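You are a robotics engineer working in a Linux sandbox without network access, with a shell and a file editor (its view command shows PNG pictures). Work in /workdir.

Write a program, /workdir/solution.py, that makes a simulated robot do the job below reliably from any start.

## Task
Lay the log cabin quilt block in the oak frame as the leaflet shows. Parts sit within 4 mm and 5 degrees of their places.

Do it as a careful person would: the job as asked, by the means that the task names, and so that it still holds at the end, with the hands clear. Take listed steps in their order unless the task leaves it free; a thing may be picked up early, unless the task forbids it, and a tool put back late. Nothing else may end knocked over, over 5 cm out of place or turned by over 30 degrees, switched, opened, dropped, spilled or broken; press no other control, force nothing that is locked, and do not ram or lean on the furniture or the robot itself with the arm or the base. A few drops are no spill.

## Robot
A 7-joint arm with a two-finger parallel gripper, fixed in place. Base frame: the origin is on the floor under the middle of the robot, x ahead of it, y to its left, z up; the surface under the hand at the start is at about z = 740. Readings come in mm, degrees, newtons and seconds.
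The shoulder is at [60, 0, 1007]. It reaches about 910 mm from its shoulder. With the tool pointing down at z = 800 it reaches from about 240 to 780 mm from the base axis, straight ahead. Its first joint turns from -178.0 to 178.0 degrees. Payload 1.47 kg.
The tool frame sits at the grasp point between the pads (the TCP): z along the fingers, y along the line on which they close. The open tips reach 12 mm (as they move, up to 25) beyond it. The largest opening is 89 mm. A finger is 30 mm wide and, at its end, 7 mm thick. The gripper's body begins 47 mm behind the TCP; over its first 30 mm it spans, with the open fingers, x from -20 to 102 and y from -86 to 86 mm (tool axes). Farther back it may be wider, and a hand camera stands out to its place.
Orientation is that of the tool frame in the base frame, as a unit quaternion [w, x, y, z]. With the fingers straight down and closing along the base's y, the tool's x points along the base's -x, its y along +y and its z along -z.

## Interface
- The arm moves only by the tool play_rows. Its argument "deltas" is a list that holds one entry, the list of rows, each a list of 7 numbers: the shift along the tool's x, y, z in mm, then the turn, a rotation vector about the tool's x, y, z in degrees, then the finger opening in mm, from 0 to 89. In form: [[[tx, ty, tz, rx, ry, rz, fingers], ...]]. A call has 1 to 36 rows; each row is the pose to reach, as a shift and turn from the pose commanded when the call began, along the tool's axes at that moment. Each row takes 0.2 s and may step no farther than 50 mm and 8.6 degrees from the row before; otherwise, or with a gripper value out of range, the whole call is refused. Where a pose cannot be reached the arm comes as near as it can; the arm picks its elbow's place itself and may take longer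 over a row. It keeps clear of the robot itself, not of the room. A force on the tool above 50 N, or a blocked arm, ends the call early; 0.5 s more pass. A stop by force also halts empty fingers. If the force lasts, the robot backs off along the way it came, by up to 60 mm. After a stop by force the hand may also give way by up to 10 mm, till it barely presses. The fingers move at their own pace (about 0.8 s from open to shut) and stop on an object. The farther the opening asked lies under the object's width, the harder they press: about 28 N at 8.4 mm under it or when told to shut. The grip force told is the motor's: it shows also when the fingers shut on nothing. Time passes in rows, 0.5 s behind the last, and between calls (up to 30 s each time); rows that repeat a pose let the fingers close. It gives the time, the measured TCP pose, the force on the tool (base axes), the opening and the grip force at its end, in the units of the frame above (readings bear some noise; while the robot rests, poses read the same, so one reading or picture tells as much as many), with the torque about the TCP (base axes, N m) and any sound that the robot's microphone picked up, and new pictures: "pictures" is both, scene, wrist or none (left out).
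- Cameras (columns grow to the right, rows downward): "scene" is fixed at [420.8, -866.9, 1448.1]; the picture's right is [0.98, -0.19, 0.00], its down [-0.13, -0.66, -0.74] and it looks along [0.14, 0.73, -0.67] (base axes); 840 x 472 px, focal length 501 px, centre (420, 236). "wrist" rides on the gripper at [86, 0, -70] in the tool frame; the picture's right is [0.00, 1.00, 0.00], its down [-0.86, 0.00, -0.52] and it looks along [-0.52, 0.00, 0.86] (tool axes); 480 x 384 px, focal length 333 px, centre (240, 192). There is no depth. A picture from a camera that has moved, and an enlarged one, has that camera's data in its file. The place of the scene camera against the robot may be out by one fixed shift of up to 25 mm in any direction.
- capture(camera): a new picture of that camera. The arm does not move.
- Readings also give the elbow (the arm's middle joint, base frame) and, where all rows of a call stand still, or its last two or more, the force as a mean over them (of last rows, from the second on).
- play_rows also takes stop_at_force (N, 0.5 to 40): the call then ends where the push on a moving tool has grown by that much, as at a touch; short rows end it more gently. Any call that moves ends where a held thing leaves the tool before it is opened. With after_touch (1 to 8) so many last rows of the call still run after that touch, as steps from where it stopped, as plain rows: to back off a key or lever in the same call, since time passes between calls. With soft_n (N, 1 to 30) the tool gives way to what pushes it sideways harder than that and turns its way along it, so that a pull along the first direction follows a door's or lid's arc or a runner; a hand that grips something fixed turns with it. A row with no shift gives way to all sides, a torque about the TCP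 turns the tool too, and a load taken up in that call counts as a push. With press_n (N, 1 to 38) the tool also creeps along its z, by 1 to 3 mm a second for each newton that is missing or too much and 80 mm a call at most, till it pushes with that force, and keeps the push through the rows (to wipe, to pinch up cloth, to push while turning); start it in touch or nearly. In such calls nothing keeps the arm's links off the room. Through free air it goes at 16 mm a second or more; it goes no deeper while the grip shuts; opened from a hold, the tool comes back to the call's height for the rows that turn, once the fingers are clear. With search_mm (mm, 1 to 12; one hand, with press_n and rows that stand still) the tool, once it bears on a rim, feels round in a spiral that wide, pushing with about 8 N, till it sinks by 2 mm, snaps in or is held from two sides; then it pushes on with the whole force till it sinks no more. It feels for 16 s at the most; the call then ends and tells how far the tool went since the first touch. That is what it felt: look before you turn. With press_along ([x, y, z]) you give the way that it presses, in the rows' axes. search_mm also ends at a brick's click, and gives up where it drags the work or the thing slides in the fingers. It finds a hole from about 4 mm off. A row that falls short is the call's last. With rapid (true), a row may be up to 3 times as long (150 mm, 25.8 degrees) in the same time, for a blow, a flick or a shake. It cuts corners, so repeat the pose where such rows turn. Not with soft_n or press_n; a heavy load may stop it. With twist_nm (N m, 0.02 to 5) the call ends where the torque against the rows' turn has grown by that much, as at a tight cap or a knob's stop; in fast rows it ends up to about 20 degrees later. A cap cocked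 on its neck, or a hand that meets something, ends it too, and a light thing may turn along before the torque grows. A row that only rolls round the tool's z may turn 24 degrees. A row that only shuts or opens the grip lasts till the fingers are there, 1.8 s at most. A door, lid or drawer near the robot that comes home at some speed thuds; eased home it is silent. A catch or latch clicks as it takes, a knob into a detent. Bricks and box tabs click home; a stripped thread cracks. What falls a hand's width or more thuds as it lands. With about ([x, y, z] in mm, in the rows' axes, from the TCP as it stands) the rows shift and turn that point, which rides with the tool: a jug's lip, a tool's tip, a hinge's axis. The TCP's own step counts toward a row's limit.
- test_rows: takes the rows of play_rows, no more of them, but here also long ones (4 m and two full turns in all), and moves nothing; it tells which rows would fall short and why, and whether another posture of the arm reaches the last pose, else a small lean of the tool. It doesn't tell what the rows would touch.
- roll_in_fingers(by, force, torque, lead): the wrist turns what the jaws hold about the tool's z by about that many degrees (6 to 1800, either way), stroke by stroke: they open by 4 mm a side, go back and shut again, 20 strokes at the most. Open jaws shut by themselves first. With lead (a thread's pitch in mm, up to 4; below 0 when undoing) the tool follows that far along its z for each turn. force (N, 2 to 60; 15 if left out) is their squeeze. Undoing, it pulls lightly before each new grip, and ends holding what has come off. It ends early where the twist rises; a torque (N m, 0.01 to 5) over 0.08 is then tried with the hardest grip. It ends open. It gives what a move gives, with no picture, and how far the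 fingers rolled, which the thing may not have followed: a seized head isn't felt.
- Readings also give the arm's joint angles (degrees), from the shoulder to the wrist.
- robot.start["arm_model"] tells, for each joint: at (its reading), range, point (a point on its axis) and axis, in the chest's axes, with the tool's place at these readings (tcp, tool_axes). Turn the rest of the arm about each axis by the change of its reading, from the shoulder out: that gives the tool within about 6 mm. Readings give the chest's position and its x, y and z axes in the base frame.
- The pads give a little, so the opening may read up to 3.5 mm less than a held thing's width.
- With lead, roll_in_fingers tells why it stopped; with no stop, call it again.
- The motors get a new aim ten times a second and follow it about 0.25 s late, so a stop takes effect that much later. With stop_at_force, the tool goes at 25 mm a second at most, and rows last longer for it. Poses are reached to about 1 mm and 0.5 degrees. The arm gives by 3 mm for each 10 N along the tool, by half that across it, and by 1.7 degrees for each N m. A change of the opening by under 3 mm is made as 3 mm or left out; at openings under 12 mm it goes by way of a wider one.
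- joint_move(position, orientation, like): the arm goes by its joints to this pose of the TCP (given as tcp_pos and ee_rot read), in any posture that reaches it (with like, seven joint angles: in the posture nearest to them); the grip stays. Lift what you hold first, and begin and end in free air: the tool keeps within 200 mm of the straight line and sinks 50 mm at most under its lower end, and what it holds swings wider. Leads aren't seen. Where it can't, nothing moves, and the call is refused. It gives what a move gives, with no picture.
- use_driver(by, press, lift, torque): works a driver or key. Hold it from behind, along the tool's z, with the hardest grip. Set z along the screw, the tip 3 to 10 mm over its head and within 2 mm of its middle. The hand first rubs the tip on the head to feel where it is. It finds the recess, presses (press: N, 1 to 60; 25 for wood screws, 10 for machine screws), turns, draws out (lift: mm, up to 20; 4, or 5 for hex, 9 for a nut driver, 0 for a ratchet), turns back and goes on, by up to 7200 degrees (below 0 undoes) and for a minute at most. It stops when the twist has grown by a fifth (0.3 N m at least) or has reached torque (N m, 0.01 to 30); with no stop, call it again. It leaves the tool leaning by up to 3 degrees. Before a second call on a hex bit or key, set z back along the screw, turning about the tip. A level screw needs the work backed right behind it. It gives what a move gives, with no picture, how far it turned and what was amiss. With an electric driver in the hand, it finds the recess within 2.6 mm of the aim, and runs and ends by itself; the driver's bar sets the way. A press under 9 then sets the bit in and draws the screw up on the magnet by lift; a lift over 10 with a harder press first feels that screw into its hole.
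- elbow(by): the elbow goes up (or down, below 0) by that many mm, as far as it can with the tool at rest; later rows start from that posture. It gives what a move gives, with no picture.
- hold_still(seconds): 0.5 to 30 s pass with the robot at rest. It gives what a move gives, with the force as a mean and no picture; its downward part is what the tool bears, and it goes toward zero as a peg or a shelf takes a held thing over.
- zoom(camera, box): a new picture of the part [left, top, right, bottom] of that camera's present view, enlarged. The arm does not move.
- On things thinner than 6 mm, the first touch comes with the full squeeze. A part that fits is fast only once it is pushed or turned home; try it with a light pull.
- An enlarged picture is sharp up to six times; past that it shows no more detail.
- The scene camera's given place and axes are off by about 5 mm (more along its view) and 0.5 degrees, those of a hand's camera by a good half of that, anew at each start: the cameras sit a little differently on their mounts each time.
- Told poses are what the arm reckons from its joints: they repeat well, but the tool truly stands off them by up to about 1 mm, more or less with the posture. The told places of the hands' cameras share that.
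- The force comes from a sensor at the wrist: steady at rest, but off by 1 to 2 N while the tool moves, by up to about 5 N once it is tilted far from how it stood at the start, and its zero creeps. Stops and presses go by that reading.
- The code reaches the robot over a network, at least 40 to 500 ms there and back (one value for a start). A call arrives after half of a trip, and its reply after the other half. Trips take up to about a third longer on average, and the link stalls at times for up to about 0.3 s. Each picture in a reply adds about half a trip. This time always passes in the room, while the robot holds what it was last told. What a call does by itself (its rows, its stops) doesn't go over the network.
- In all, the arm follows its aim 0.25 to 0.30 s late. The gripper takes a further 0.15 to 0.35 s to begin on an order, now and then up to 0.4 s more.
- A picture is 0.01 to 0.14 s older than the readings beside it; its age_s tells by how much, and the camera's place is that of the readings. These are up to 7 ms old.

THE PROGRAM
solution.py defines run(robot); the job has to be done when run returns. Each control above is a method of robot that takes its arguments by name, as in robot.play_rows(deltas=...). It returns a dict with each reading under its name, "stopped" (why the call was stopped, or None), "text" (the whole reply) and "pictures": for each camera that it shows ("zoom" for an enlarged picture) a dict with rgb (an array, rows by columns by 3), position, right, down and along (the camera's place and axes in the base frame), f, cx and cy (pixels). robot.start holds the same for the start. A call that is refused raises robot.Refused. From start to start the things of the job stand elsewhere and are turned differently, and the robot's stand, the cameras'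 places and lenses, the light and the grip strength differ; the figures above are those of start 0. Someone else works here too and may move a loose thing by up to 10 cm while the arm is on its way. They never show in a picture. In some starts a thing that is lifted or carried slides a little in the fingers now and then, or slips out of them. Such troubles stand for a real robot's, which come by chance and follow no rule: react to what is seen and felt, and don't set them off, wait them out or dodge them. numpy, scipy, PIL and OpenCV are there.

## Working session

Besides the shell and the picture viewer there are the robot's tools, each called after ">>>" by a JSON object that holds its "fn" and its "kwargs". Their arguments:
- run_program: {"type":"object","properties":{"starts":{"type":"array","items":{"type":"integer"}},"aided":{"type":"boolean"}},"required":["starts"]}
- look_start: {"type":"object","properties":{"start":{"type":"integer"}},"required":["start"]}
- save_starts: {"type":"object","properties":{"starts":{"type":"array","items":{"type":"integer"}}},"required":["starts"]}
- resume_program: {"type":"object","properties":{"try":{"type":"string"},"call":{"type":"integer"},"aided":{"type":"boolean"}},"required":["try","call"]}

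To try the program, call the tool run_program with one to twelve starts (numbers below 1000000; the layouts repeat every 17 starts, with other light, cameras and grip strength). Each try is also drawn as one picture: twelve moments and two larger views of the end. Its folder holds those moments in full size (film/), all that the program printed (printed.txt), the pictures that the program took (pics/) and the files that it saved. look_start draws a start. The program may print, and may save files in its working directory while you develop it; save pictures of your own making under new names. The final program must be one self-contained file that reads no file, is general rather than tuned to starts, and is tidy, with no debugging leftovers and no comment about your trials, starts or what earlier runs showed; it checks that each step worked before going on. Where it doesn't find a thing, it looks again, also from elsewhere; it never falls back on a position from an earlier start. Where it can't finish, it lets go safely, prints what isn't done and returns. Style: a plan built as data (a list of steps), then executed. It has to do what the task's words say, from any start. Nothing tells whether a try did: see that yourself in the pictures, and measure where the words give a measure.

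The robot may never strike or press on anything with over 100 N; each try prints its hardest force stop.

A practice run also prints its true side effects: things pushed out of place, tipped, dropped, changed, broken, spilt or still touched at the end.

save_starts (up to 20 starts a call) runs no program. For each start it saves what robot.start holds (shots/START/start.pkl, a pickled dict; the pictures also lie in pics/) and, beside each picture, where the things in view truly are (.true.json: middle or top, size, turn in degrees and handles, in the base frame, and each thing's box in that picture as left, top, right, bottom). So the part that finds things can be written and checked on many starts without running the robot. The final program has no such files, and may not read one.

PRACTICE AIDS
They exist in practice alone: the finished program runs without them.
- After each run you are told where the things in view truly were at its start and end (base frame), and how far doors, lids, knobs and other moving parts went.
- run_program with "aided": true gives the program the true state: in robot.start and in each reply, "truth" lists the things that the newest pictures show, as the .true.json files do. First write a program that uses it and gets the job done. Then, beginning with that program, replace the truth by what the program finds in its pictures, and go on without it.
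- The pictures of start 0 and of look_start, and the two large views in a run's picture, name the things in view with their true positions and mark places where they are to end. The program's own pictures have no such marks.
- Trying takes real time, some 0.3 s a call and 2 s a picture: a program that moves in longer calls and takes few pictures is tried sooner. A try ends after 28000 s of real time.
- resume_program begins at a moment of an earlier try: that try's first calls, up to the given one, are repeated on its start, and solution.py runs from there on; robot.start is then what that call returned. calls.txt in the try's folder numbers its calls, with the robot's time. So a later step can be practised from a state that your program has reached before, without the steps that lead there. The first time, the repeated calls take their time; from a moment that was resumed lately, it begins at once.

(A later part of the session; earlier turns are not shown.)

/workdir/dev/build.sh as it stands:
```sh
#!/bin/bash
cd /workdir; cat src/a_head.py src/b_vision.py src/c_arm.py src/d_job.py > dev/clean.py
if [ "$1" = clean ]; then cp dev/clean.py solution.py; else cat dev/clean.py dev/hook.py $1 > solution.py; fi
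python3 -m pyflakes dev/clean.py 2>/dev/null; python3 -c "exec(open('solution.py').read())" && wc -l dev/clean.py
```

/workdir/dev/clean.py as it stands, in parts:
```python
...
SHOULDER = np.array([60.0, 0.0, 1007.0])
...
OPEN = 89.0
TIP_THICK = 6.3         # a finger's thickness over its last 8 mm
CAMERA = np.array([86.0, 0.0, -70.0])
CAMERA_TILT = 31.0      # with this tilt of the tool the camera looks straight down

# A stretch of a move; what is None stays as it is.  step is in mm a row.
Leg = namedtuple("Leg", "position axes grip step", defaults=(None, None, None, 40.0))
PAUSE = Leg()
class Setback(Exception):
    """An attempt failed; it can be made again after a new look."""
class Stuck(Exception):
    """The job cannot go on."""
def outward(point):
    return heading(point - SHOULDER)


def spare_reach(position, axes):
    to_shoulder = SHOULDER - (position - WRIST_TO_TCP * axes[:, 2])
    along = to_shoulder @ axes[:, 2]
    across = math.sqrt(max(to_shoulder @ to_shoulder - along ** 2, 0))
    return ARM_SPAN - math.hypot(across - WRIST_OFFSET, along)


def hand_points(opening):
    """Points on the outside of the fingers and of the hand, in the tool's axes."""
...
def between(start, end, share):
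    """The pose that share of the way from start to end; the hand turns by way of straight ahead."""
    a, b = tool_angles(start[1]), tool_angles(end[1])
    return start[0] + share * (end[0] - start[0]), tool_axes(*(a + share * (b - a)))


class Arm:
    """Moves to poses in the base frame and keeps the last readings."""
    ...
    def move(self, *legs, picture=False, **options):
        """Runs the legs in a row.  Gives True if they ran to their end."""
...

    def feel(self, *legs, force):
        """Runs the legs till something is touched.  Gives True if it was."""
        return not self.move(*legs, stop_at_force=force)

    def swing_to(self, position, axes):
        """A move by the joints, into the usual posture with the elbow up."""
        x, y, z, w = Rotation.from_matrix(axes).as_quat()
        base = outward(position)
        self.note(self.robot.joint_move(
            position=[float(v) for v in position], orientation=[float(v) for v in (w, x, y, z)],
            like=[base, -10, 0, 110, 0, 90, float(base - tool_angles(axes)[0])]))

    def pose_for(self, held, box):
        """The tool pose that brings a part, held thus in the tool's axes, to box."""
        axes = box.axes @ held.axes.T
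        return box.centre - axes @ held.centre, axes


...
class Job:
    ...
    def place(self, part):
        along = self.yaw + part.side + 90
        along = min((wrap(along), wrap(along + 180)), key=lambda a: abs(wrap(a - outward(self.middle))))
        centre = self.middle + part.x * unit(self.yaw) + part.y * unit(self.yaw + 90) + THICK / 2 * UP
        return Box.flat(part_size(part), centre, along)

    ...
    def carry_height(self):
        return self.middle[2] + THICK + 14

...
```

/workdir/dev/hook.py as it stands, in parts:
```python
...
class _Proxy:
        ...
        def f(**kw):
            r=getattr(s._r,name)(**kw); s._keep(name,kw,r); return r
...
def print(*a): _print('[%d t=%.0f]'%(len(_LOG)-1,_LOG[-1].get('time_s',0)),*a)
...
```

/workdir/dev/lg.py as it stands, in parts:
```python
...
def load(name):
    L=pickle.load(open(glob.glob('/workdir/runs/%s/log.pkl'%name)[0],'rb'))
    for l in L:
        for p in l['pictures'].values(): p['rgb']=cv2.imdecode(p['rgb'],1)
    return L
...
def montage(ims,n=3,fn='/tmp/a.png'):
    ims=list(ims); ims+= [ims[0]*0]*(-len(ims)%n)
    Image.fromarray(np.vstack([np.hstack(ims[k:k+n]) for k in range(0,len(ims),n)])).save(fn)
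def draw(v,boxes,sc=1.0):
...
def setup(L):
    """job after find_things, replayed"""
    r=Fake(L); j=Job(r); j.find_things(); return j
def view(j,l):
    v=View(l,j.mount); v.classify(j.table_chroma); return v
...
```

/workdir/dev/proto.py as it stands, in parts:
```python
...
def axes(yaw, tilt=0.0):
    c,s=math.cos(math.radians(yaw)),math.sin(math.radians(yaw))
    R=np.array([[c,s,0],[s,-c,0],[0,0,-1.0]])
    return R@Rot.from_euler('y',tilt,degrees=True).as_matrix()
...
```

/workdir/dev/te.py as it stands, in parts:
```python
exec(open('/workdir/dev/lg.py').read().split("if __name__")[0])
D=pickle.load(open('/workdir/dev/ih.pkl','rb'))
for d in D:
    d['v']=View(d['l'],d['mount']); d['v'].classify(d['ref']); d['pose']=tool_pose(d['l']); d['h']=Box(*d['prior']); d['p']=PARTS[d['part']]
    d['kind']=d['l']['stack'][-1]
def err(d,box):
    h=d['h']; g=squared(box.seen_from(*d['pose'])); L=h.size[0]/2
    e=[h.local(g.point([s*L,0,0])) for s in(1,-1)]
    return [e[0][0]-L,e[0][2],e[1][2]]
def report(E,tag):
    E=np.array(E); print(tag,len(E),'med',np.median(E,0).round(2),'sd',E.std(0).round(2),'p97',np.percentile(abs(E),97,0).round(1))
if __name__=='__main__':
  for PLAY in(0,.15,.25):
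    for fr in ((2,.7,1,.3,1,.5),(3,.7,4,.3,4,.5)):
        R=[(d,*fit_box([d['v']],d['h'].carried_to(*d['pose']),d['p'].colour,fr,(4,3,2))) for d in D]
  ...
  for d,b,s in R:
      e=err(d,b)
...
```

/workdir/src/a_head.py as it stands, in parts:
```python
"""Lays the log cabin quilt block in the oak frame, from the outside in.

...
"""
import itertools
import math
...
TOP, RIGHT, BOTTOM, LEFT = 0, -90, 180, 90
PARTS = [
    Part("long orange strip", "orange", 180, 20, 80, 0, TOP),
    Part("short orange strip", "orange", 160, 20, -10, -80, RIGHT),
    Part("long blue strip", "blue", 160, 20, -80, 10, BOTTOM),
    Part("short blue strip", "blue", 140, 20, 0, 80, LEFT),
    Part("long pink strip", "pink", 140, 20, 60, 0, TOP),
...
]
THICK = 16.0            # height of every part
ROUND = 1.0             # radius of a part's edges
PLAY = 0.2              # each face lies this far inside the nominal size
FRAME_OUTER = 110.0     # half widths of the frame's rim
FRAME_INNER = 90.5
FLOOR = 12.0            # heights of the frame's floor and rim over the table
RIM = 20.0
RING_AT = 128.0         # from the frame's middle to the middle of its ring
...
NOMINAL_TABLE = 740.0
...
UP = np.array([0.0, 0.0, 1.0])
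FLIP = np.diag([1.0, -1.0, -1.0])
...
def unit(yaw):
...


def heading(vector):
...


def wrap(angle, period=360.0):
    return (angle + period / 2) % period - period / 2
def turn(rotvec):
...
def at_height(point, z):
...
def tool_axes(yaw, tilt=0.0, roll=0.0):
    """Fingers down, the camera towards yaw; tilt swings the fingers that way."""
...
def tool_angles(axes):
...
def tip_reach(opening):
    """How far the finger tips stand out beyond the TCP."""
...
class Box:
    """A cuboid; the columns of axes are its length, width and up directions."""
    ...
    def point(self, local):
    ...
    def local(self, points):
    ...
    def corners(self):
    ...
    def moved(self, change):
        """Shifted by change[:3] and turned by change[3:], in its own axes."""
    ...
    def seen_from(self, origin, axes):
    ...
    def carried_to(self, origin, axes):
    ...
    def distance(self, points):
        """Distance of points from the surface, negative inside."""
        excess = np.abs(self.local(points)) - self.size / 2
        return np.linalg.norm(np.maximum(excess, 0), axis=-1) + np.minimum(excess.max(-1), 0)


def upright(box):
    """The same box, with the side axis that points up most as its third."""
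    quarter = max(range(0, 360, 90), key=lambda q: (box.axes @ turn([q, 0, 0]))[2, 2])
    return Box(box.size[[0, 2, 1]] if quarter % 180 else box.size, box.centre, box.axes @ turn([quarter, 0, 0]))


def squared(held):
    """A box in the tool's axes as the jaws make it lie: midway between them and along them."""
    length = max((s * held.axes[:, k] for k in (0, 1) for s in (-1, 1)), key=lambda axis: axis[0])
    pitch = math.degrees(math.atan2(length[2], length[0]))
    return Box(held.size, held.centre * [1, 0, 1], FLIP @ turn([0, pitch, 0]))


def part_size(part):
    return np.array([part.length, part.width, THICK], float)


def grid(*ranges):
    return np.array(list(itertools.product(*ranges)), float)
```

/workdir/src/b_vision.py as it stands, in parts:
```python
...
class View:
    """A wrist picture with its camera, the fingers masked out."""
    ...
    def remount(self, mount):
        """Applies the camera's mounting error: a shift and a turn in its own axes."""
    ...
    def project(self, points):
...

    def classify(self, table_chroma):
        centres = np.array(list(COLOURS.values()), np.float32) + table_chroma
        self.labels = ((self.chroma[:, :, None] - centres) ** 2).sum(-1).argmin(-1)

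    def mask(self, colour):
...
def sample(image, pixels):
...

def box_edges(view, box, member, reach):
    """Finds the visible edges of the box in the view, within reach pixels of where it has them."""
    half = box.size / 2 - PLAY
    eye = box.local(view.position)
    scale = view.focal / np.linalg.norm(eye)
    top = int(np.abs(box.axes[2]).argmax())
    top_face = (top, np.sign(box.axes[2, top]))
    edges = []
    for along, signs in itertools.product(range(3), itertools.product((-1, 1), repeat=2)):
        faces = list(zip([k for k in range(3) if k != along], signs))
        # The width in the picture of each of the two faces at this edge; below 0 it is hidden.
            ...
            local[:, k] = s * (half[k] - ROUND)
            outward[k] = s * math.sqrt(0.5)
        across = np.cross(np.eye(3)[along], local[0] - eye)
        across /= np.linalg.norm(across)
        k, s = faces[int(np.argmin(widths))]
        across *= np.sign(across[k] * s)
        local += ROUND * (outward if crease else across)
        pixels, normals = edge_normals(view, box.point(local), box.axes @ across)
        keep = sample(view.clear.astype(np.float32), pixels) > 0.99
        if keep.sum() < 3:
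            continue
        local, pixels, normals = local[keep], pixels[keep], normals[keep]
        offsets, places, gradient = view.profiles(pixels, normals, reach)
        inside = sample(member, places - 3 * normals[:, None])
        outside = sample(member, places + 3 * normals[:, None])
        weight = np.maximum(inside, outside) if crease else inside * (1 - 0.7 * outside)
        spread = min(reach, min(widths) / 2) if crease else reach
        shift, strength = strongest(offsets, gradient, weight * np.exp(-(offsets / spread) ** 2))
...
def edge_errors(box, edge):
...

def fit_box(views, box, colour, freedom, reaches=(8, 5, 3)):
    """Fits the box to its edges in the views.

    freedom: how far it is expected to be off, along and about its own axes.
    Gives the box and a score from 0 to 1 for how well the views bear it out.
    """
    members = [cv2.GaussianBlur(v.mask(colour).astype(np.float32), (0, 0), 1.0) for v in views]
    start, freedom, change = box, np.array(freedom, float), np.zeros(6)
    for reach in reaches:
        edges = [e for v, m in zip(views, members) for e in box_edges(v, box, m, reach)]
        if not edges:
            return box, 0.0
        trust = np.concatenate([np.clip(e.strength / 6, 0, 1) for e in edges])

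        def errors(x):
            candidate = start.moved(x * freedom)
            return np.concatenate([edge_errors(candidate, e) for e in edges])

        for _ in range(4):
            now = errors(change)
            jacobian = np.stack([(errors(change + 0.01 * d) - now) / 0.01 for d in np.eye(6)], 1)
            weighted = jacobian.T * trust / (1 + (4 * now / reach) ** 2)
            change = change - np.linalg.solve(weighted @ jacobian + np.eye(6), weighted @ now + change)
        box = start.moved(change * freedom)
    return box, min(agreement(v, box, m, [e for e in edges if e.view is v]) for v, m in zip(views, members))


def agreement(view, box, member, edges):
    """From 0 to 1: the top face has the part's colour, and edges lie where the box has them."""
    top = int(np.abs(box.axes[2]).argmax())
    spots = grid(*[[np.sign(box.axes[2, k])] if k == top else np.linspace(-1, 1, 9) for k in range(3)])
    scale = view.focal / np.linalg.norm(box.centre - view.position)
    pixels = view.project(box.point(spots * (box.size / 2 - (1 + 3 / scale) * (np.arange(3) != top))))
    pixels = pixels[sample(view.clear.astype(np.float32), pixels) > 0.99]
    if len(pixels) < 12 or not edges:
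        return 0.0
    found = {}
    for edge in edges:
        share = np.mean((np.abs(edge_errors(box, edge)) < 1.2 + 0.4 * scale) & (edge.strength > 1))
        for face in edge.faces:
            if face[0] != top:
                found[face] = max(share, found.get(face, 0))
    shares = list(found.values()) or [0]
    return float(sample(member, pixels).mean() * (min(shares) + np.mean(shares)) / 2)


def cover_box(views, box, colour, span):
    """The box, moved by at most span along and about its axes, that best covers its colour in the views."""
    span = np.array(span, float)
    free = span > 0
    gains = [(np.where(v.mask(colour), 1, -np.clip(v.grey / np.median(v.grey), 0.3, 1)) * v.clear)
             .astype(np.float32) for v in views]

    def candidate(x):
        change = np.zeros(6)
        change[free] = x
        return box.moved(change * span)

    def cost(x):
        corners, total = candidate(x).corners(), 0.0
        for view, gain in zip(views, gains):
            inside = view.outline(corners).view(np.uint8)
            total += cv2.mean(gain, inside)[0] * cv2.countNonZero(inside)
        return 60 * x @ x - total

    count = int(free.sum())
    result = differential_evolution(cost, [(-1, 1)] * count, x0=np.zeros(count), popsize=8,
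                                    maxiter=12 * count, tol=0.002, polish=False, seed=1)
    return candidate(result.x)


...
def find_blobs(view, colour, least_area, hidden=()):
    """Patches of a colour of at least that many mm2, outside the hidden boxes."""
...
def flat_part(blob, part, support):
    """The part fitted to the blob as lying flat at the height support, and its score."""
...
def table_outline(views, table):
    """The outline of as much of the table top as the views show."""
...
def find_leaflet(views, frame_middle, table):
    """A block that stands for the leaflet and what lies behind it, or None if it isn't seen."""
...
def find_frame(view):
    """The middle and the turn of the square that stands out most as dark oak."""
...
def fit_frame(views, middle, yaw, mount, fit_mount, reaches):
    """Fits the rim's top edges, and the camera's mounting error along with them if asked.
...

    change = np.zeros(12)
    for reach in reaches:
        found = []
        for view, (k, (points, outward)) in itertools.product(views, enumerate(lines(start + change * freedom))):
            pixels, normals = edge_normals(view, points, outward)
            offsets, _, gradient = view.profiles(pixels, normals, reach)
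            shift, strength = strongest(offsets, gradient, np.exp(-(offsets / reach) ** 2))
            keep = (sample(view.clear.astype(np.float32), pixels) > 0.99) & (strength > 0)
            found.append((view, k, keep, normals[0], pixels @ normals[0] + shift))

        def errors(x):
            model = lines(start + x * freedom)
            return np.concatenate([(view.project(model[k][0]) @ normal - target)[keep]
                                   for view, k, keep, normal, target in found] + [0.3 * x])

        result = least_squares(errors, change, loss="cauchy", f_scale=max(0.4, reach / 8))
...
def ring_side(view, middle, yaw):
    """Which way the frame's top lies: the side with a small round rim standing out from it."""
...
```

```bash
cd /workdir && python3 dev/lg.py 010_start7 70 112 "long blue"; cat runs/010_start7/printed.txt | head; cat runs/010_start[4568]/printed.txt | grep -v "an end of" | cut -c1-150
```

```text
70 attempt/push_home 7  570.1 -90.2 811.8 -90.2 -0.2 -0.0 F -0.3 -0.3 -0.2 w 0.0 
71 lay/recover 1  571.0 -89.2 813.6 -90.2 -0.3 -0.0 F -0.3 -0.1 -0.1 w 0.0 
72 look/travel 18 P 532.5 -83.6 901.3 -9.7 31.2 -0.5 F -0.2 0.2 -0.2 w 88.9  549.0 -91.0 760.0 -90.0 0
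73 look/travel 5 P 501.8 -135.1 891.4 -17.2 30.7 0.2 F -0.2 0.0 -0.2 w 88.9  549.0 -91.0 760.0 -90.0 0
74 look/travel 5 P 535.6 -83.4 896.6 -9.9 21.1 0.1 F -0.1 -0.1 -0.2 w 88.9  549.0 -91.0 760.0 -90.0 0
75 look/travel 5 P 520.6 -26.5 891.3 -3.6 31.0 0.0 F 0.0 0.1 0.0 w 88.9  549.0 -91.0 760.0 -90.0 0
76 pick/travel 15 P 552.2 -90.9 842.8 60.3 -3.0 5.6 F -0.4 -0.1 0.0 w 69.8  549.0 -91.0 760.0 -90.0 0
77 attempt/pick 4  551.7 -91.3 806.8 60.0 -3.4 6.0 F -0.2 0.1 -0.1 w 54.0 
78 attempt/pick 7  551.4 -91.5 780.6 60.0 -3.0 5.8 F -0.1 0.0 0.1 w 54.0 
79 attempt/pick 2  557.7 -93.0 782.9 61.6 -2.3 4.6 F 10.6 -2.3 -0.1 w 34.6 
80 attempt/pick 1  557.4 -92.8 783.4 61.7 -2.2 4.5 F -0.2 0.0 -0.1 w 54.0 
81 lay/recover 4  552.3 -92.3 811.0 59.9 -2.6 5.3 F -0.1 0.2 -0.2 w 54.0 
82 look/travel 17 P 512.5 -83.2 901.5 -10.6 30.7 -0.3 F -0.1 0.1 -0.3 w 88.9  559.0 -91.0 760.0 -97.0 0
83 look/travel 5 P 514.0 -136.7 892.4 -16.5 30.9 0.0 F -0.1 0.0 -0.1 w 88.9  559.0 -91.0 760.0 -97.0 0
84 look/travel 5 P 548.0 -84.3 896.1 -9.9 21.2 -0.0 F -0.1 0.0 0.1 w 88.9  559.0 -91.0 760.0 -97.0 0
85 look/travel 5 P 532.3 -25.6 891.5 -3.2 31.0 0.1 F 0.1 0.0 0.1 w 88.9  559.0 -91.0 760.0 -97.0 0
86 pick/travel 18 P 568.3 -39.0 844.4 82.3 0.4 9.1 F -0.4 -0.1 0.0 w 69.8  559.0 -91.0 760.0 -97.0 0
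87 attempt/pick 4  569.5 -38.4 806.3 82.4 0.2 8.8 F -0.2 -0.3 0.0 w 27.7 
88 attempt/pick 7  568.9 -39.1 780.8 82.4 0.2 9.0 F -0.2 -0.2 0.2 w 27.7 
89 attempt/pick 2  569.2 -39.0 781.2 82.4 0.2 8.7 F 1.1 -0.2 1.1 w 20.9 
90 attempt/pick 4 P 569.4 -38.2 813.4 82.4 0.3 8.9 F -0.2 -0.1 -0.4 w 20.5  559.0 -90.0 791.0 -98.0 5
91 carry/travel 25  570.7 -129.9 813.7 -83.4 1.0 0.3 F 0.0 0.1 -0.3 w 20.5 
92 carry/travel 3 P 570.6 -132.8 812.4 -90.0 0.4 -0.1 F -0.1 0.0 -0.3 w 20.5  570.0 -80.0 790.0 90.0 4
93 attempt/insert 3  570.2 -141.0 805.7 -90.3 0.2 0.3 F -0.1 0.2 -0.3 w 20.5 
94 attempt/insert 6  570.5 -140.7 794.5 -90.5 -0.2 -0.0 F -0.1 -0.2 -0.2 w 20.5 
95 attempt/insert 14  570.3 -143.5 794.4 -90.5 -0.3 0.2 F -0.1 0.3 0.0 w 20.5 TOUCH
96 attempt/insert 15  570.7 -142.3 781.9 -89.9 0.5 -0.5 F -0.3 -0.4 1.2 w 20.2 TOUCH
97 measure_hold/view 1 P 570.8 -142.3 781.9 -89.9 0.6 -0.5 F -0.3 0.1 0.9 w 20.2  570.0 -90.0 760.0 90.0 2
98 lay/recover 5 P 570.4 -142.3 813.5 -89.8 0.8 -0.5 F -0.1 -0.3 -0.5 w 20.2  570.0 -90.0 792.0 90.0 2
99 carry/travel 12 P 559.7 -312.2 805.6 -32.3 -8.8 -0.2 F -0.1 -0.2 -0.6 w 20.2  513.0 -283.0 793.0 148.0 9
100 recover/set_aside 7  559.2 -312.4 773.5 -31.7 -8.5 0.5 F -1.1 0.2 2.1 w 20.2 
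101 recover/set_aside 11  559.4 -312.3 773.5 -31.8 -8.6 0.3 F -0.5 0.2 0.8 w 20.2 TOUCH
102 recover/set_aside 3  558.5 -311.8 807.9 -31.8 -8.6 0.3 F -0.4 -0.2 -0.6 w 20.2 
103 carry/travel 9 P 622.5 -260.5 806.1 6.7 -8.7 0.0 F -0.2 -0.2 -0.4 w 20.2  568.0 -267.0 793.0 -173.0 9
104 recover/set_aside 7  621.2 -260.4 773.2 7.2 -8.1 -0.2 F -0.3 -0.2 0.2 w 20.2 TOUCH
105 recover/set_aside 3  621.2 -260.9 809.0 7.2 -8.1 -0.2 F -0.2 -0.1 -0.5 w 20.2 
106 carry/travel 15 P 683.5 87.6 805.1 8.1 -8.0 0.1 F -0.1 -0.2 -0.3 w 20.2  629.0 80.0 792.0 -172.0 8
107 recover/set_aside 7  683.6 87.9 793.0 8.1 -8.2 0.1 F -0.1 0.1 -0.2 w 0.0 stopped in row 3: the held thing left the tool; the commanded pose is 
108 lay/recover 3  683.0 87.8 813.5 8.1 -8.0 0.1 F -0.1 0.0 0.0 w 0.0 
109 look/travel 11 P 587.6 74.0 902.3 7.9 30.7 0.2 F -0.2 -0.1 -0.3 w 88.9  630.0 89.0 750.0 -174.0 90
110 look/travel 6 P 474.3 87.3 891.2 12.0 31.2 -0.3 F -0.1 -0.2 -0.2 w 88.9  630.0 89.0 750.0 -174.0 90
111 look/travel 5 P 479.4 147.3 896.1 19.2 20.9 0.1 F 0.0 -0.2 0.0 w 88.9  630.0 89.0 750.0 -174.0 90
[70 t=175] long blue strip: the strip stopped -3 mm short of its wall; trying again
[80 t=201] long blue strip: the fingers did not close on the part; trying again
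[97 t=244] long blue strip: an end of the part stands on a wall; trying again
[107 t=266] long blue strip: the part is not in the fingers as it should be; trying again
[220 t=524] Stopped: the long blue strip could not be laid. Not done: lay the long blue strip; lay the short blue strip; lay the long pink strip; lay the short pink strip; lay the long green strip; lay the short green strip; lay the long white strip; lay the short white strip; lay the long teal strip; lay the short teal strip; lay the long yellow strip; lay the short yellow strip; lay the red square; check the block
[124 t=270] long pink strip: the strip stopped -3 mm short of its wall; trying again
[129 t=280] Stopped: there is no way to grip the long pink strip. Not done: lay the long pink strip; lay the short pink strip; lay the long green stri
[275 t=578] long teal strip: the part is not seen in its place; trying again
[280 t=586] Stopped: there is no way to grip the long teal strip. Not done: lay the long teal strip; lay the short teal strip; lay the long yellow str
[149 t=332] long green strip: the part is not in the fingers as it should be; trying again
[496 t=1067] Stopped: the short teal strip could not be laid. Not done: lay the short teal strip; lay the long yellow strip; lay the short yellow stri
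[17 t=52] long orange strip: the part is not in the fingers as it should be; trying again
[45 t=111] short orange strip: the part is not in the fingers as it should be; trying again
[53 t=127] short orange strip: the fingers met something on the way down; trying again
[107 t=243] long blue strip: the strip stopped -3 mm short of its wall; trying again
[112 t=253] Stopped: there is no way to grip the long blue strip. Not done: lay the long blue strip; lay the short blue strip; lay the long pink strip
```

```bash
cd /workdir && cat > /tmp/t1.py <<'EOF'
exec(open('/workdir/dev/lg.py').read().split("if __name__")[0])
ims=[]
for name in ['010_start0','010_start5','010_start6','010_start4']:
    L=load(name); j=setup(L); k=0; out=[]
    for i,l in enumerate(L):
        if l['pictures'] and l['stack'][-3:]==['attempt','look','travel']:
            part=PARTS[k]; k+=1; v=view(j,l); place=j.place(part)
            box,score=fit_box([v],place,part.colour,(1.5,1.5,1.5,1,1.5,1.5),(5,3,2))
            off=np.linalg.norm(box.corners()-place.corners(),axis=1).max()
            out.append('%d:%.2f/%.1f'%(i,score,off))
            if (score<0.75 or off>3.3) and len(ims)<6: ims.append(draw(v,[(box,(0,255,0))]))
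    print(name,*out)
montage(ims)
EOF
python3 /tmp/t1.py
```

```text
010_start0 32:1.00/1.9 52:1.00/2.0 101:1.00/2.3 121:1.00/2.1 152:1.00/1.7 172:1.00/2.1 203:1.00/2.6 230:1.00/2.0 250:1.00/1.3 282:1.00/1.5 302:0.64/2.1
010_start5 31:1.00/2.5 51:1.00/1.8 71:1.00/2.4 91:1.00/1.6 122:1.00/0.6 142:1.00/1.5 173:1.00/2.9 193:1.00/1.5 224:1.00/0.8 244:1.00/1.5 275:0.37/2.2
010_start6 31:1.00/2.6 51:1.00/2.5 71:1.00/2.8 91:1.00/1.7 122:1.00/1.8 142:1.00/1.6 184:1.00/3.1 204:1.00/1.6 224:1.00/1.9 255:1.00/1.8 286:0.46/2.6
010_start4 31:1.00/1.7 51:1.00/1.7 71:1.00/2.3 94:1.00/2.4
```

View /tmp/a.png

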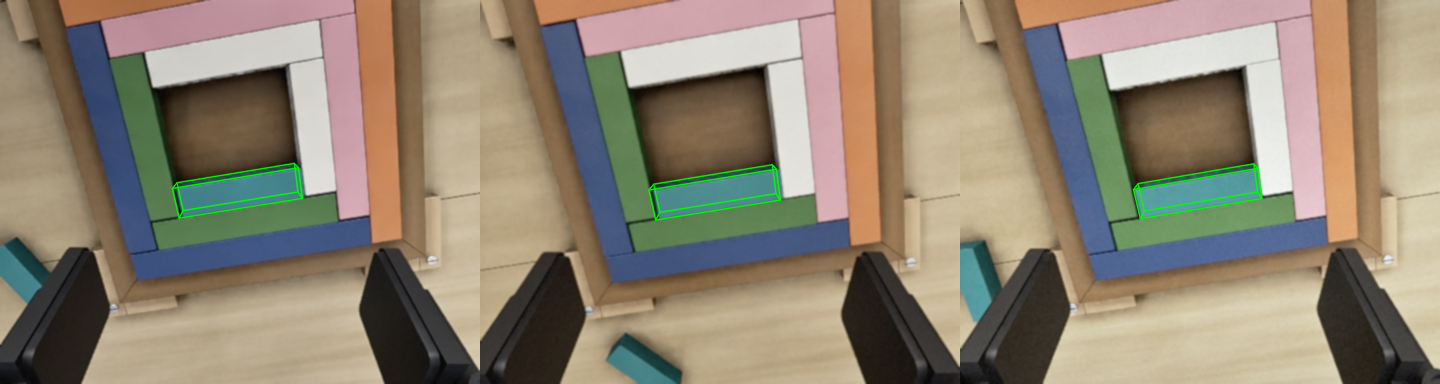

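```bash
cd /workdir && cat > /tmp/t1.py <<'EOF'
exec(open('/workdir/dev/lg.py').read().split("if __name__")[0])
for name in ['010_start0','010_start5','010_start6']:
    L=load(name); j=setup(L); T={}
    for l in L:
        for t in l.get('truth') or []: T[t['name']]=t
    print(name,j.middle.round(1),round(j.yaw,2),T['oak frame'])
    for p in PARTS[:11]:
        d=np.array(T[p.name]['centre'])-j.place(p).centre
        print('  ',p.name,T[p.name]['size'],'out %.1f along %.1f'%(d@unit(j.yaw+p.side),d@j.place(p).axes[:,0]))
L=load('010_start5'); j=setup(L); l=L[275]; v=view(j,l); part=PARTS[10]
box,score=fit_box([v],j.place(part),part.colour,(1.5,1.5,1.5,1,1.5,1.5),(5,3,2))
m=cv2.GaussianBlur(v.mask('teal').astype('f4'),(0,0),1)
for e in box_edges(v,box,m,2): print(e.faces,edge_errors(box,e).round(1)[:8],e.strength.round(1)[:8])
im=np.asarray(l['pictures']['wrist']['rgb'])
Image.fromarray(cv2.resize(im[0:260,60:400],None,fx=3,fy=3,interpolation=cv2.INTER_CUBIC)).save('/tmp/a.png')
EOF
python3 /tmp/t1.py
```

```text
010_start0 [630.  -99.4 751.8] -0.24 {'name': 'oak frame', 'centre': [647.0, -101.0, 750.0], 'size': [221.0, 256.0, 20.0], 'yaw': -90.0, 'tilt': 0, 'foot_top_z': [740.0, 760.0]}
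   long orange strip [180.0, 20.0, 16.0] out -0.0 along 1.2
   short orange strip [160.0, 20.0, 16.0] out 1.6 along 0.3
   long blue strip [160.0, 20.0, 16.0] out 1.1 along 1.9
   short blue strip [140.0, 20.0, 16.0] out -0.6 along -0.4
   long pink strip [140.0, 20.0, 16.0] out -0.0 along 1.3
   short pink strip [120.0, 20.0, 16.0] out 2.6 along 0.2
   long green strip [120.0, 20.0, 16.0] out 1.1 along 1.8
   short green strip [100.0, 20.0, 16.0] out -0.6 along -0.3
   long white strip [100.0, 20.0, 16.0] out -0.0 along 1.4
   short white strip [80.0, 20.0, 16.0] out 2.6 along 0.1
   long teal strip [80.0, 20.0, 16.0] out 1.1 along 2.7
010_start5 [629.9 -99.  752.3] 0.02 {'name': 'oak frame', 'centre': [647.0, -101.0, 750.0], 'size': [221.0, 256.0, 20.0], 'yaw': -90.0, 'tilt': 0, 'foot_top_z': [740.0, 760.0]}
   long orange strip [180.0, 20.0, 16.0] out -0.9 along 2.0
   short orange strip [160.0, 20.0, 16.0] out 2.0 along -0.9
   long blue strip [160.0, 20.0, 16.0] out 1.9 along 1.9
   short blue strip [140.0, 20.0, 16.0] out -1.0 along -0.9
   long pink strip [140.0, 20.0, 16.0] out 0.1 along 2.0
   short pink strip [120.0, 20.0, 16.0] out 3.0 along -0.9
   long green strip [120.0, 20.0, 16.0] out 1.9 along 1.9
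   short green strip [100.0, 20.0, 16.0] out -1.0 along 0.1
   long white strip [100.0, 20.0, 16.0] out 0.1 along 2.0
   short white strip [80.0, 20.0, 16.0] out 3.0 along -0.9
   long teal strip [80.0, 20.0, 16.0] out 1.9 along 2.9
010_start6 [ 630.5 -100.6  751.8] -0.11 {'name': 'oak frame', 'centre': [647.0, -101.0, 750.0], 'size': [221.0, 256.0, 20.0], 'yaw': -90.0, 'tilt': 0, 'foot_top_z': [740.0, 760.0]}
   long orange strip [180.0, 20.0, 16.0] out -0.5 along 0.2
   short orange strip [160.0, 20.0, 16.0] out 0.4 along -0.3
   long blue strip [160.0, 20.0, 16.0] out 1.5 along 0.5
   short blue strip [140.0, 20.0, 16.0] out 0.6 along -0.6
   long pink strip [140.0, 20.0, 16.0] out -0.5 along 0.3
   short pink strip [120.0, 20.0, 16.0] out 0.4 along -0.4
   long green strip [120.0, 20.0, 16.0] out 1.5 along 0.5
   short green strip [100.0, 20.0, 16.0] out 0.6 along -0.6
   long white strip [100.0, 20.0, 16.0] out 0.5 along 0.3
   short white strip [80.0, 20.0, 16.0] out 1.4 along -0.4
   long teal strip [80.0, 20.0, 16.0] out 1.5 along 1.5
[(1, -1), (2, 1)] [0.2 0.  0.  0.  0.  0.  0.  0.2] [12.1 19.2 19.4 18.  18.7 17.5 20.1 18.6]
[(1, 1), (2, -1)] [0.8 0.  0.2 0.2 0.2 0.2 0.2 0. ] [4.8 4.6 6.1 5.  5.7 4.9 5.7 6.4]
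[(1, 1), (2, 1)] [-0.2  0.   0.   0.   0.   0.   0.   0. ] [31.7 43.5 39.3 41.4 41.5 41.4 39.8 34.5]
[(0, -1), (2, 1)] [0. 0. 0. 0. 0. 0. 0.] [34.1 34.  35.6 36.6 34.5 35.5 37.4]
[(0, 1), (2, 1)] [2.  2.  1.  1.8 1.  1.8 2. ] [0.  0.  0.5 0.3 0.7 0.2 0. ]
[(0, -1), (1, 1)] [2. 2. 2. 2. 2. 2. 2.] [0. 0. 0. 0. 0. 0. 0.]
[(0, 1), (1, 1)] [2.  2.  2.  2.  2.  1.5 2. ] [0.  0.  0.  0.  0.  3.1 0. ]
```

View /tmp/a.png

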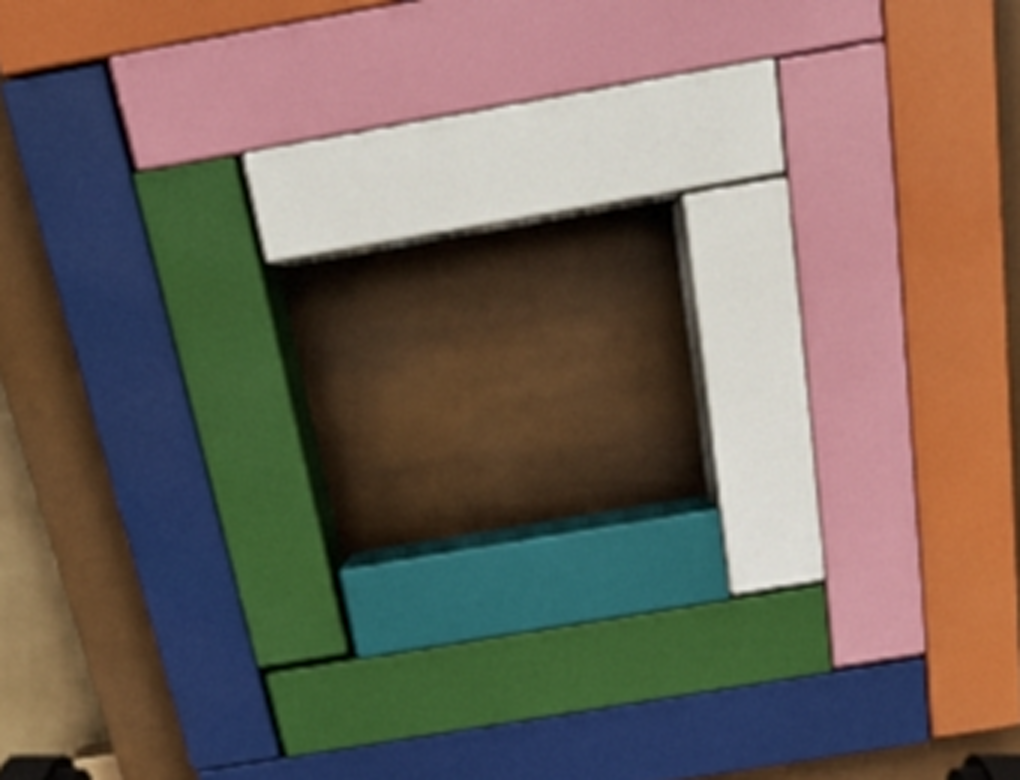

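```bash
cd /workdir && cat > /tmp/t1.py <<'EOF'
exec(open('/workdir/dev/lg.py').read().split("if __name__")[0])
L=load('010_start5'); j=setup(L); l=L[275]; v=view(j,l); part=PARTS[10]
m=cv2.GaussianBlur(v.mask('teal').astype('f4'),(0,0),1)
for rs in [(5,),(5,3),(5,3,2)]:
    box,score=fit_box([v],j.place(part),part.colour,(1.5,1.5,1.5,1,1.5,1.5),rs)
    print(rs,score,j.place(part).local(box.centre).round(2),box.lean)
    for e in box_edges(v,box,m,5): print('  ',e.faces,edge_errors(box,e).round(1)[:7],e.strength.round(1)[:7])
pal=np.array([[200,180,140],[110,70,40],[255,0,0],[255,255,0],[0,200,200],[255,255,255],[0,200,0],[255,150,200],[0,0,255],[255,128,0]],'u1')
a=draw(v,[(box,(0,255,0))],4)[500:1000,560:1360]
Image.fromarray(np.hstack([a,cv2.resize(pal[v.labels],None,fx=4,fy=4,interpolation=0)[500:1000,560:1360]])).save('/tmp/a.png')
EOF
python3 /tmp/t1.py
```

```text
(5,) 0.3749246969819069 [ 0.78 -1.45  1.96] 0.9967852446027505
   [(1, -1), (2, 1)] [0.2 0.2 0.2 0.2 0.2 0.2 0.5] [15.3 20.  18.6 18.8 18.1 18.1 18.4]
   [(1, 1), (2, -1)] [0.5 0.  0.2 0.2 0.2 0.2 0.2] [5.4 4.7 6.2 4.7 5.8 5.  6.2]
   [(1, 1), (2, 1)] [-0.2  0.   0.   0.   0.   0.   0. ] [37.  44.5 38.7 42.9 41.1 43.7 38.1]
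   [(0, -1), (2, 1)] [ 2.2  2.2 -0.8 -1.   2.5 -0.8  2.5] [38.2 37.6 34.5 33.9 35.5 35.1 34.6]
   [(0, 1), (2, 1)] [-2.2 -2.2 -2.2 -2.2 -2.2 -2.2 -2.2] [58.4 63.7 62.4 64.3 65.  65.4 63.9]
   [(0, -1), (1, 1)] [2.  2.2 2.  2.2 2.5 2.2 3. ] [ 8.3  9.5 11.7 12.9 11.9 14.9 10.4]
   [(0, 1), (1, 1)] [ 5.   4.8  4.2  4.  -4.2 -4.2 -3.5] [ 0.   1.9  2.5  2.6  4.6  4.9 11.8]
(5, 3) 0.3748106136918068 [ 0.27 -1.76  0.72] 0.8883881071533368
   [(1, -1), (2, 1)] [0.2 0.2 0.2 0.2 0.2 0.2 0.2] [14.3 19.2 18.5 18.2 18.2 17.7 19.7]
   [(1, 1), (2, -1)] [0.8 0.  0.2 0.2 0.2 0.2 0.2] [5.4 4.6 6.2 4.9 5.8 5.  5.9]
   [(1, 1), (2, 1)] [-0.2  0.   0.   0.   0.   0.   0. ] [35.2 44.2 38.9 42.2 41.2 42.6 38.9]
   [(0, -1), (2, 1)] [ 2.5 -0.5 -0.5 -0.5 -0.5 -0.5 -0.5] [36.3 33.8 35.1 36.  34.3 35.2 36.9]
   [(0, 1), (2, 1)] [-3.2 -3.2 -3.5 -3.2 -3.5 -3.5 -3.5] [48.1 51.4 45.3 51.8 47.4 49.  47.3]
   [(0, -1), (1, 1)] [2.2 2.2 2.2 2.5 2.8 2.8 3. ] [ 8.6 10.1 11.9 12.1 11.4 12.3 10.7]
   [(0, 1), (1, 1)] [5.  4.2 3.8 3.2 3.2 3.2 2.8] [0.  2.  2.7 3.3 2.8 2.7 3.2]
(5, 3, 2) 0.3743245080113411 [-0.3  -1.98 -0.29] 0.7499962461923952
   [(1, -1), (2, 1)] [-1.2  0.   0.   0.   0.   0.   0. ] [12.8 19.2 19.4 18.  18.7 17.5 20.1]
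   [(1, 1), (2, -1)] [0.8 0.  0.2 0.2 0.2 0.2 0.2] [5.4 4.6 6.2 5.  5.7 5.  5.8]
   [(1, 1), (2, 1)] [-0.2  0.   0.   0.   0.   0.   0. ] [31.9 43.5 39.3 41.4 41.5 41.4 39.8]
   [(0, -1), (2, 1)] [0. 0. 0. 0. 0. 0. 0.] [34.1 34.  35.6 36.6 34.5 35.5 37.4]
   [(0, 1), (2, 1)] [-4.5 -4.5 -4.5 -4.5 -4.5 -4.8 -4.5] [32.1 34.8 34.1 35.1 35.6 31.4 34.9]
   [(0, -1), (1, 1)] [2.8 2.5 2.8 3.  2.8 3.2 3. ] [ 8.4 10.4 11.3 10.5 13.3 10.5 10.7]
   [(0, 1), (1, 1)] [3.2 4.  3.5 2.8 2.2 1.5 2.2] [2.3 1.7 2.3 3.5 4.1 5.  3.3]
```

View /tmp/a.png

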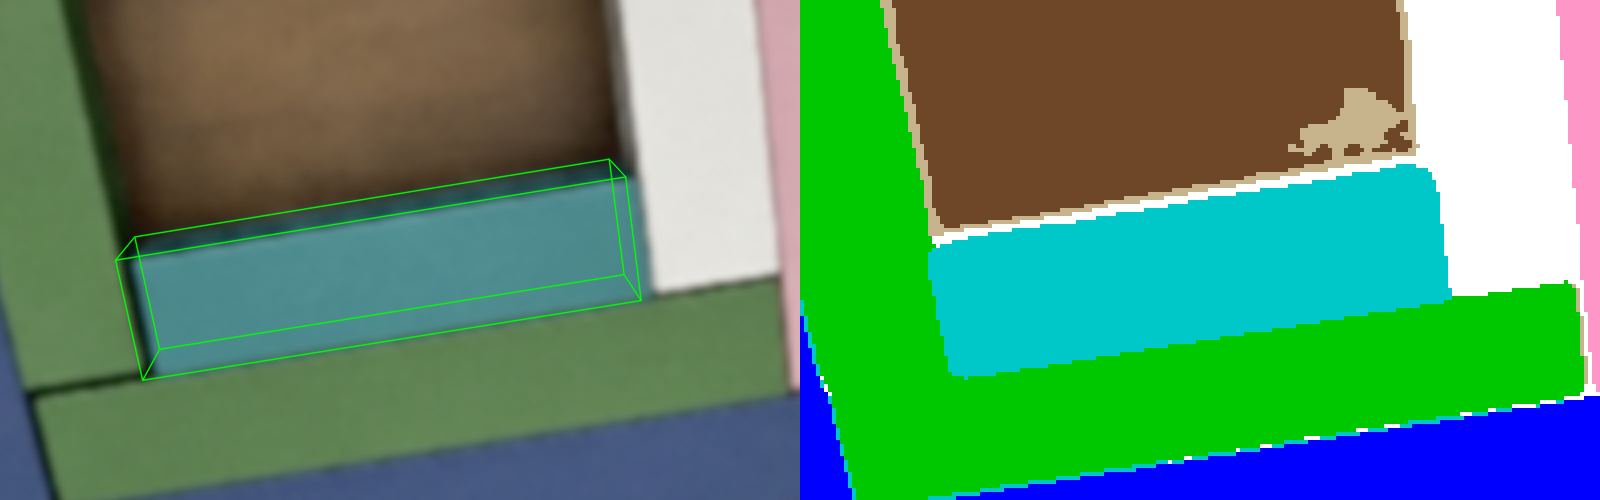

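```bash
cd /workdir && cat > /tmp/t2.py <<'EOF'
exec(open('/workdir/dev/te.py').read().split("if __name__=='__main__':\n  for PLAY")[0])
def front(v,box,col):
    m=cv2.GaussianBlur(v.mask(col).astype('f4'),(0,0),1)
    es=[e for e in box_edges(v,box,m,10) if (0,1) in e.faces and (2,1) in e.faces]
    return float(np.median(es[0].strength)) if es else -1
P=[d for d in D if d['kind']=='pick' and abs(d['h'].axes[2,0])<0.05 and d['h'].centre[0]+d['h'].size[0]/2<72]
print(len(P))
for sh in (0,2,-2,6,-6,11,-11,20,-20):
    S=np.array([front(d['v'],d['h'].moved([sh,0,0,0,0,0]).carried_to(*d['pose']),d['p'].colour) for d in P])
    F=np.array([fit_box([d['v']],d['h'].moved([sh,0,0,0,0,0]).carried_to(*d['pose']),d['p'].colour,(1.5,.7,.7,.3,.5,.5),(6,4,3))[1] for d in P])
    print(sh,'edge',np.percentile(S,[0,5,25,50,75,95,100]).round(1),'score',np.percentile(F,[0,5,25,50,75,95,100]).round(2))
EOF
python3 /tmp/t2.py
```

```text
60
0 edge [ 0.6  2.6  8.9 14.7 19.1 28.  33. ] score [0.78 0.89 0.97 1.   1.   1.   1.  ]
2 edge [ 0.4  0.9  1.8  6.6 18.9 36.2 56.7] score [0.34 0.7  0.93 0.99 1.   1.   1.  ]
-2 edge [ 0.3  0.6  0.8  1.3  7.  13.5 17.9] score [0.33 0.61 0.93 0.99 1.   1.   1.  ]
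6 edge [ 0.   0.   0.   0.   7.  35.9 39.9] score [0.11 0.16 0.24 0.25 0.28 0.37 0.92]
-6 edge [0.4 0.4 0.6 0.9 1.1 1.7 2.2] score [0.16 0.2  0.33 0.43 0.64 1.   1.  ]
11 edge [-1.   0.   0.   0.   0.  24.  34.9] score [0.11 0.14 0.17 0.22 0.23 0.26 0.32]
-11 edge [0.3 0.4 0.6 0.8 1.2 2.3 2.8] score [0.15 0.18 0.27 0.38 0.52 0.89 1.  ]
20 edge [-1. -1. -1. -1.  0.  0.  0.] score [0.04 0.09 0.13 0.25 0.76 0.79 0.82]
-20 edge [0.4 0.5 0.8 1.1 1.4 3.7 5.9] score [0.07 0.1  0.33 0.55 0.71 0.84 1.  ]
```

```bash
cd /workdir && cp -r src dev/src_v1 && python3 - <<'EOF'
import re
def sub(fn,a,b,cnt=1):
    s=open(fn).read(); assert s.count(a)>=1,(fn,a); open(fn,'w').write(s.replace(a,b,cnt))
A='src/a_head.py'; B='src/b_vision.py'
sub(A,'''PLAY = 0.2              # each face lies this far inside the nominal size
''','''UNDERSIZE = 0.15        # each face lies this far inside the nominal size
''')
sub(A,'''THICK = 16.0 ''','''LAST = PARTS[-1]
THICK = 16.0 ''')
sub(A,'''        return np.linalg.norm(np.maximum(excess, 0), axis=-1) + np.minimum(excess.max(-1), 0)
''','''        return np.linalg.norm(np.maximum(excess, 0), axis=-1) + np.minimum(excess.max(-1), 0)

    def grown(self, margin):
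        return Box(self.size + 2 * margin, self.centre, self.axes)

    def shifted(self, shift):
        return Box(self.size, self.centre + shift, self.axes)

    def hides(self, points, eye):
        """Which of the points lie in or behind the box, as seen from the eye."""
        start, rays = self.local(eye), (points - eye) @ self.axes + 1e-9
        crossings = np.array([(sign * self.size / 2 - start) / rays for sign in (-1, 1)])
        return crossings.min(0).max(-1) < np.minimum(crossings.max(0).min(-1), 1)
''')
s=open(A).read()
a=s.index('def upright'); b=s.index('def squared')
s=s[:a]+'''def upright(box):
    """The same box, with the axis that points up most as its third and the longer of the others as its first."""
    third = int(np.abs(box.axes[2]).argmax())
    first, second = sorted((k for k in range(3) if k != third), key=lambda k: -box.size[k])
    along, up = box.axes[:, first], box.axes[:, third] * np.sign(box.axes[2, third])
    return Box(box.size[[first, second, third]], box.centre, np.column_stack([along, np.cross(up, along), up]))


'''+s[b:]
s=s.replace('''def grid(*ranges):''','''def play(part):
    """How much longer than the part its place is; the undersize of the strips round it adds up."""
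    return 1.2 + (PARTS[0].length - part.length) / 110


def grid(*ranges):''')
open(A,'w').write(s)

sub(B,'box.size / 2 - PLAY','box.size / 2 - UNDERSIZE')
sub(B,'''    def classify(self, table_chroma):''','''    def shows(self, points, others=()):
        """Which of the points are in the picture, and hidden neither by a finger nor by the other boxes."""
        pixels = np.round(self.project(points)).astype(int)
        height, width = self.clear.shape
        shown = self.clear[pixels[:, 1].clip(0, height - 1), pixels[:, 0].clip(0, width - 1)]
        for box in others:
            shown &= ~box.hides(points, self.position)
        return shown

    def classify(self, table_chroma):''')
sub(B,'def box_edges(view, box, member, reach):','def box_edges(view, box, member, reach, others):')
sub(B,'''        keep = sample(view.clear.astype(np.float32), pixels) > 0.99
        if keep.sum() < 3:''','''        keep = view.shows(box.point(local), others)
        if keep.sum() < 3:''')
sub(B,'''def fit_box(views, box, colour, freedom, reaches=(8, 5, 3)):
    """Fits the box to its edges in the views.

    freedom: how far it is expected to be off, along and about its own axes.
''','''def fit_box(views, box, colour, freedom, reaches=(6, 4, 3), others=()):
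    """Fits the box to its edges in the views.

    freedom: how far it is expected to be off, along and about its own axes.
    others: boxes that may hide some of it.
''')
sub(B,'''    for reach in reaches:
        edges = [e for v, m in zip(views, members) for e in box_edges(v, box, m, reach)]''','''    others = [other.grown(-0.5) for other in others if other.distance(box.centre) < box.size[0] / 2 + 25]
    for reach in reaches:
        edges = [e for v, m in zip(views, members) for e in box_edges(v, box, m, reach, others)]''')
sub(B,'''    return box, min(agreement(v, box, m, [e for e in edges if e.view is v]) for v, m in zip(views, members))
''','''    scores = [agreement(v, box, m, [e for e in edges if e.view is v]) for v, m in zip(views, members)]
    return box, float(np.mean(scores))


def best_fit(views, guesses, colour, freedom, others=()):
    return max((fit_box(views, guess, colour, freedom, others=others) for guess in guesses), key=lambda fit: fit[1])
''')
sub(B,'''    pixels = view.project(box.point(spots * (box.size / 2 - (1 + 3 / scale) * (np.arange(3) != top))))
    pixels = pixels[sample(view.clear.astype(np.float32), pixels) > 0.99]
''','''    spots = box.point(spots * (box.size / 2 - (1 + 3 / scale) * (np.arange(3) != top)))
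    pixels = view.project(spots[view.shows(spots)])
''')
sub(B,'''            keep = (sample(view.clear.astype(np.float32), pixels) > 0.99) & (strength > 0)''','''            keep = view.shows(points) & (strength > 0)''')
s=open(B).read()
a=s.index('def cover_box'); b=s.index('Blob = ')
s=s[:a]+'''def carve(views, colour, spot, radius, others, twins):
    """The points near the spot, outside the other boxes, that have the colour in all the views.

    twins: those of the other boxes that have the same colour.
    """
    steps = np.arange(-radius, radius, 3.0)
    points = spot + grid(steps, steps, np.arange(-THICK + 1, 50, 3.0))
    seen = np.zeros(len(points))
    for view in views:
        shown = view.shows(points)
        coloured = sample(view.mask(colour).astype(np.float32), view.project(points)) > 0.5
        for box in twins:
            shown &= ~box.grown(1.5).hides(view.position + 2 * (points - view.position), view.position)
        keep = coloured | ~view.shows(points)
        points, seen = points[keep], (seen + (shown & coloured))[keep]
    points = points[seen >= 2]
    for box in others:
        points = points[box.distance(points) > 1]
    return points


def tumbled_part(views, part, spot, others, twins):
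    """The part, lying in any way near the spot, fitted to views from several sides, and its score."""
    points = carve(views, part.colour, spot, part.length / 2 + 45, others, twins)
    if len(points) < 60:
        return None, 0.0
    centre = points.mean(0)
    along = np.linalg.svd((points - centre) * [1, 1, 0.6], full_matrices=False)[2][0]
    rough = Box(part_size(part), centre, turn([0, 0, heading(along)]) @ turn([0, -math.degrees(math.asin(along[2])), 0]))
    guesses = [rough.moved([0, 0, 0, roll, 0, 0]) for roll in range(0, 180, 30)]
    box, score = best_fit(views, guesses, part.colour, (8, 5, 6, 20, 8, 6), others)
    return upright(box), score


'''+s[b:]
open(B,'w').write(s)
EOF
cat > src/d_job.py <<'EOF'
# ---------------------------------------------------------------- the job

DEEP_GRIP = 12.0        # how far the tips go down the sides of a strip
SHALLOW_GRIP = 7.5      # the same where there is no room for fingers beside a part
IN_VIEW = 68.0          # a held strip's end shows in the picture up to this far from the TCP
STAND_OFF = 19.5        # strips are set down this far from their wall, for the fingers
SHORT_OF_WALL = 4.5     # a part is dipped into the frame this far from the wall that it then feels for
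TIP_OVER = 51.0         # a part that lies on its side falls flat when let go at this roll
IN_PLACE = 4.0
ATTEMPTS = 16

# A direct grip is one from which the part can be laid.
Grip = namedtuple("Grip", "cost position axes opening direct")


class Job:
    def __init__(self, robot):
        self.arm = Arm(robot)
        self.mount = np.zeros(6)    # the wrist camera's mounting error
        self.table_chroma = None
        self.table = NOMINAL_TABLE
        self.table_outline = None
        self.middle = None          # of the frame, at the height of its floor
        self.yaw = None             # of the frame's top
        self.leaflet = None
        self.loose = {}             # part: where it was last seen
        self.laid = []
        self.part = None            # the part being laid
        self.held = None            # that part while in the fingers, as a box in the tool's axes
        self.misfit = False         # whether it failed to go in between the laid strips

    # ------------------------------------------------------------ the room

    def place(self, part):
        """Where the part lies when it is home; its length points away from the robot."""
        along = self.yaw + part.side + 90
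        along = min((wrap(along), wrap(along + 180)), key=lambda a: abs(wrap(a - outward(self.middle))))
        centre = self.middle + part.x * unit(self.yaw) + part.y * unit(self.yaw + 90) + THICK / 2 * UP
        return Box.flat(part_size(part), centre + (part != LAST) * play(part) / 2 * self.wallward(part), along)

    def wallward(self, part):
        return unit(self.yaw + part.side)

    def set_down_place(self, part):
        return self.place(part).shifted(-(part != LAST) * STAND_OFF * self.wallward(part))

    def wall_height(self, direction):
        """Over the floor, of the wall of the free space that lies in this direction."""
        lined = any(self.wallward(part) @ direction > 0.7 for part in self.laid)
        return THICK if lined else RIM - FLOOR

    def frame_boxes(self):
        foot, width = at_height(self.middle, self.table), FRAME_OUTER - FRAME_INNER
        boxes = [Box.flat([2 * FRAME_OUTER, 2 * FRAME_OUTER, FLOOR], foot + FLOOR / 2 * UP, self.yaw),
                 Box.flat([36, 30, RIM], foot + RING_AT * unit(self.yaw) + RIM / 2 * UP, self.yaw)]
        for side in self.yaw + np.array([TOP, RIGHT, BOTTOM, LEFT]):
            rim = foot + (FRAME_INNER + width / 2) * unit(side) + RIM / 2 * UP
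            boxes.append(Box.flat([width, 2 * FRAME_OUTER, RIM], rim, side))
            for end in (-1, 1):
                block = foot + 118 * unit(side) + end * 98 * unit(side + 90) + 7 * UP
                boxes.append(Box.flat([16, 58, 14], block, side))
        return boxes

    def other_parts(self, part):
        boxes = {**self.loose, **{laid: self.place(laid) for laid in self.laid}}
        return {other: box for other, box in boxes.items() if other != part}

    def obstacles(self, part):
        return [*self.other_parts(part).values(), *self.frame_boxes()] + [self.leaflet] * bool(self.leaflet)

    def room_for_hand(self, position, axes, opening, boxes):
        """How much the hand has to spare; it may come close to floors, but not to the leaflet."""
        points = position + hand_points(opening) @ axes.T
        allowances = [2 if box.size[2] == FLOOR else -8 if box is self.leaflet else 0 for box in boxes]
        return min([box.distance(points).min() + allowance for box, allowance in zip(boxes, allowances)]
                   + [points[:, 2].min() - self.table + 2])

    def room_by_leaflet(self, position, axes, opening=OPEN):
        if self.leaflet is None:
            return np.inf
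        points = hand_points(opening)
        if self.held:
            points = np.vstack([points, self.held.corners()])
        return self.leaflet.distance(position + points @ axes.T).min()

    def carry_height(self):
        return self.middle[2] + THICK + 14

    # ------------------------------------------------------------ getting about

    def route(self, position, axes, opening):
        """Legs to the pose that keep off the leaflet."""
        start, goal = (self.arm.tcp, self.arm.axes), (position, axes)
        wanted = min(20, self.room_by_leaflet(*start, opening) - 1, self.room_by_leaflet(*goal, opening) - 1)
        height = max(start[0][2], position[2])
        for back in (0, 50, 100, 160):
            stops = [start] + [(at_height(p - back * unit(outward(p)), height), a) for p, a in (start, goal)] + [goal]
            if all(self.room_by_leaflet(*between(a, b, share), opening) >= wanted
                   for a, b in zip(stops, stops[1:]) for share in np.linspace(0, 1, 12)):
                break
        return [Leg(*stop, step=30 if self.held else 42) for stop in stops[1:]]

    def travel(self, position, axes, grip=None, picture=False):
        """Goes to the pose at the greater of the two heights."""
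        legs = self.route(position, axes, self.arm.width if self.held else OPEN)
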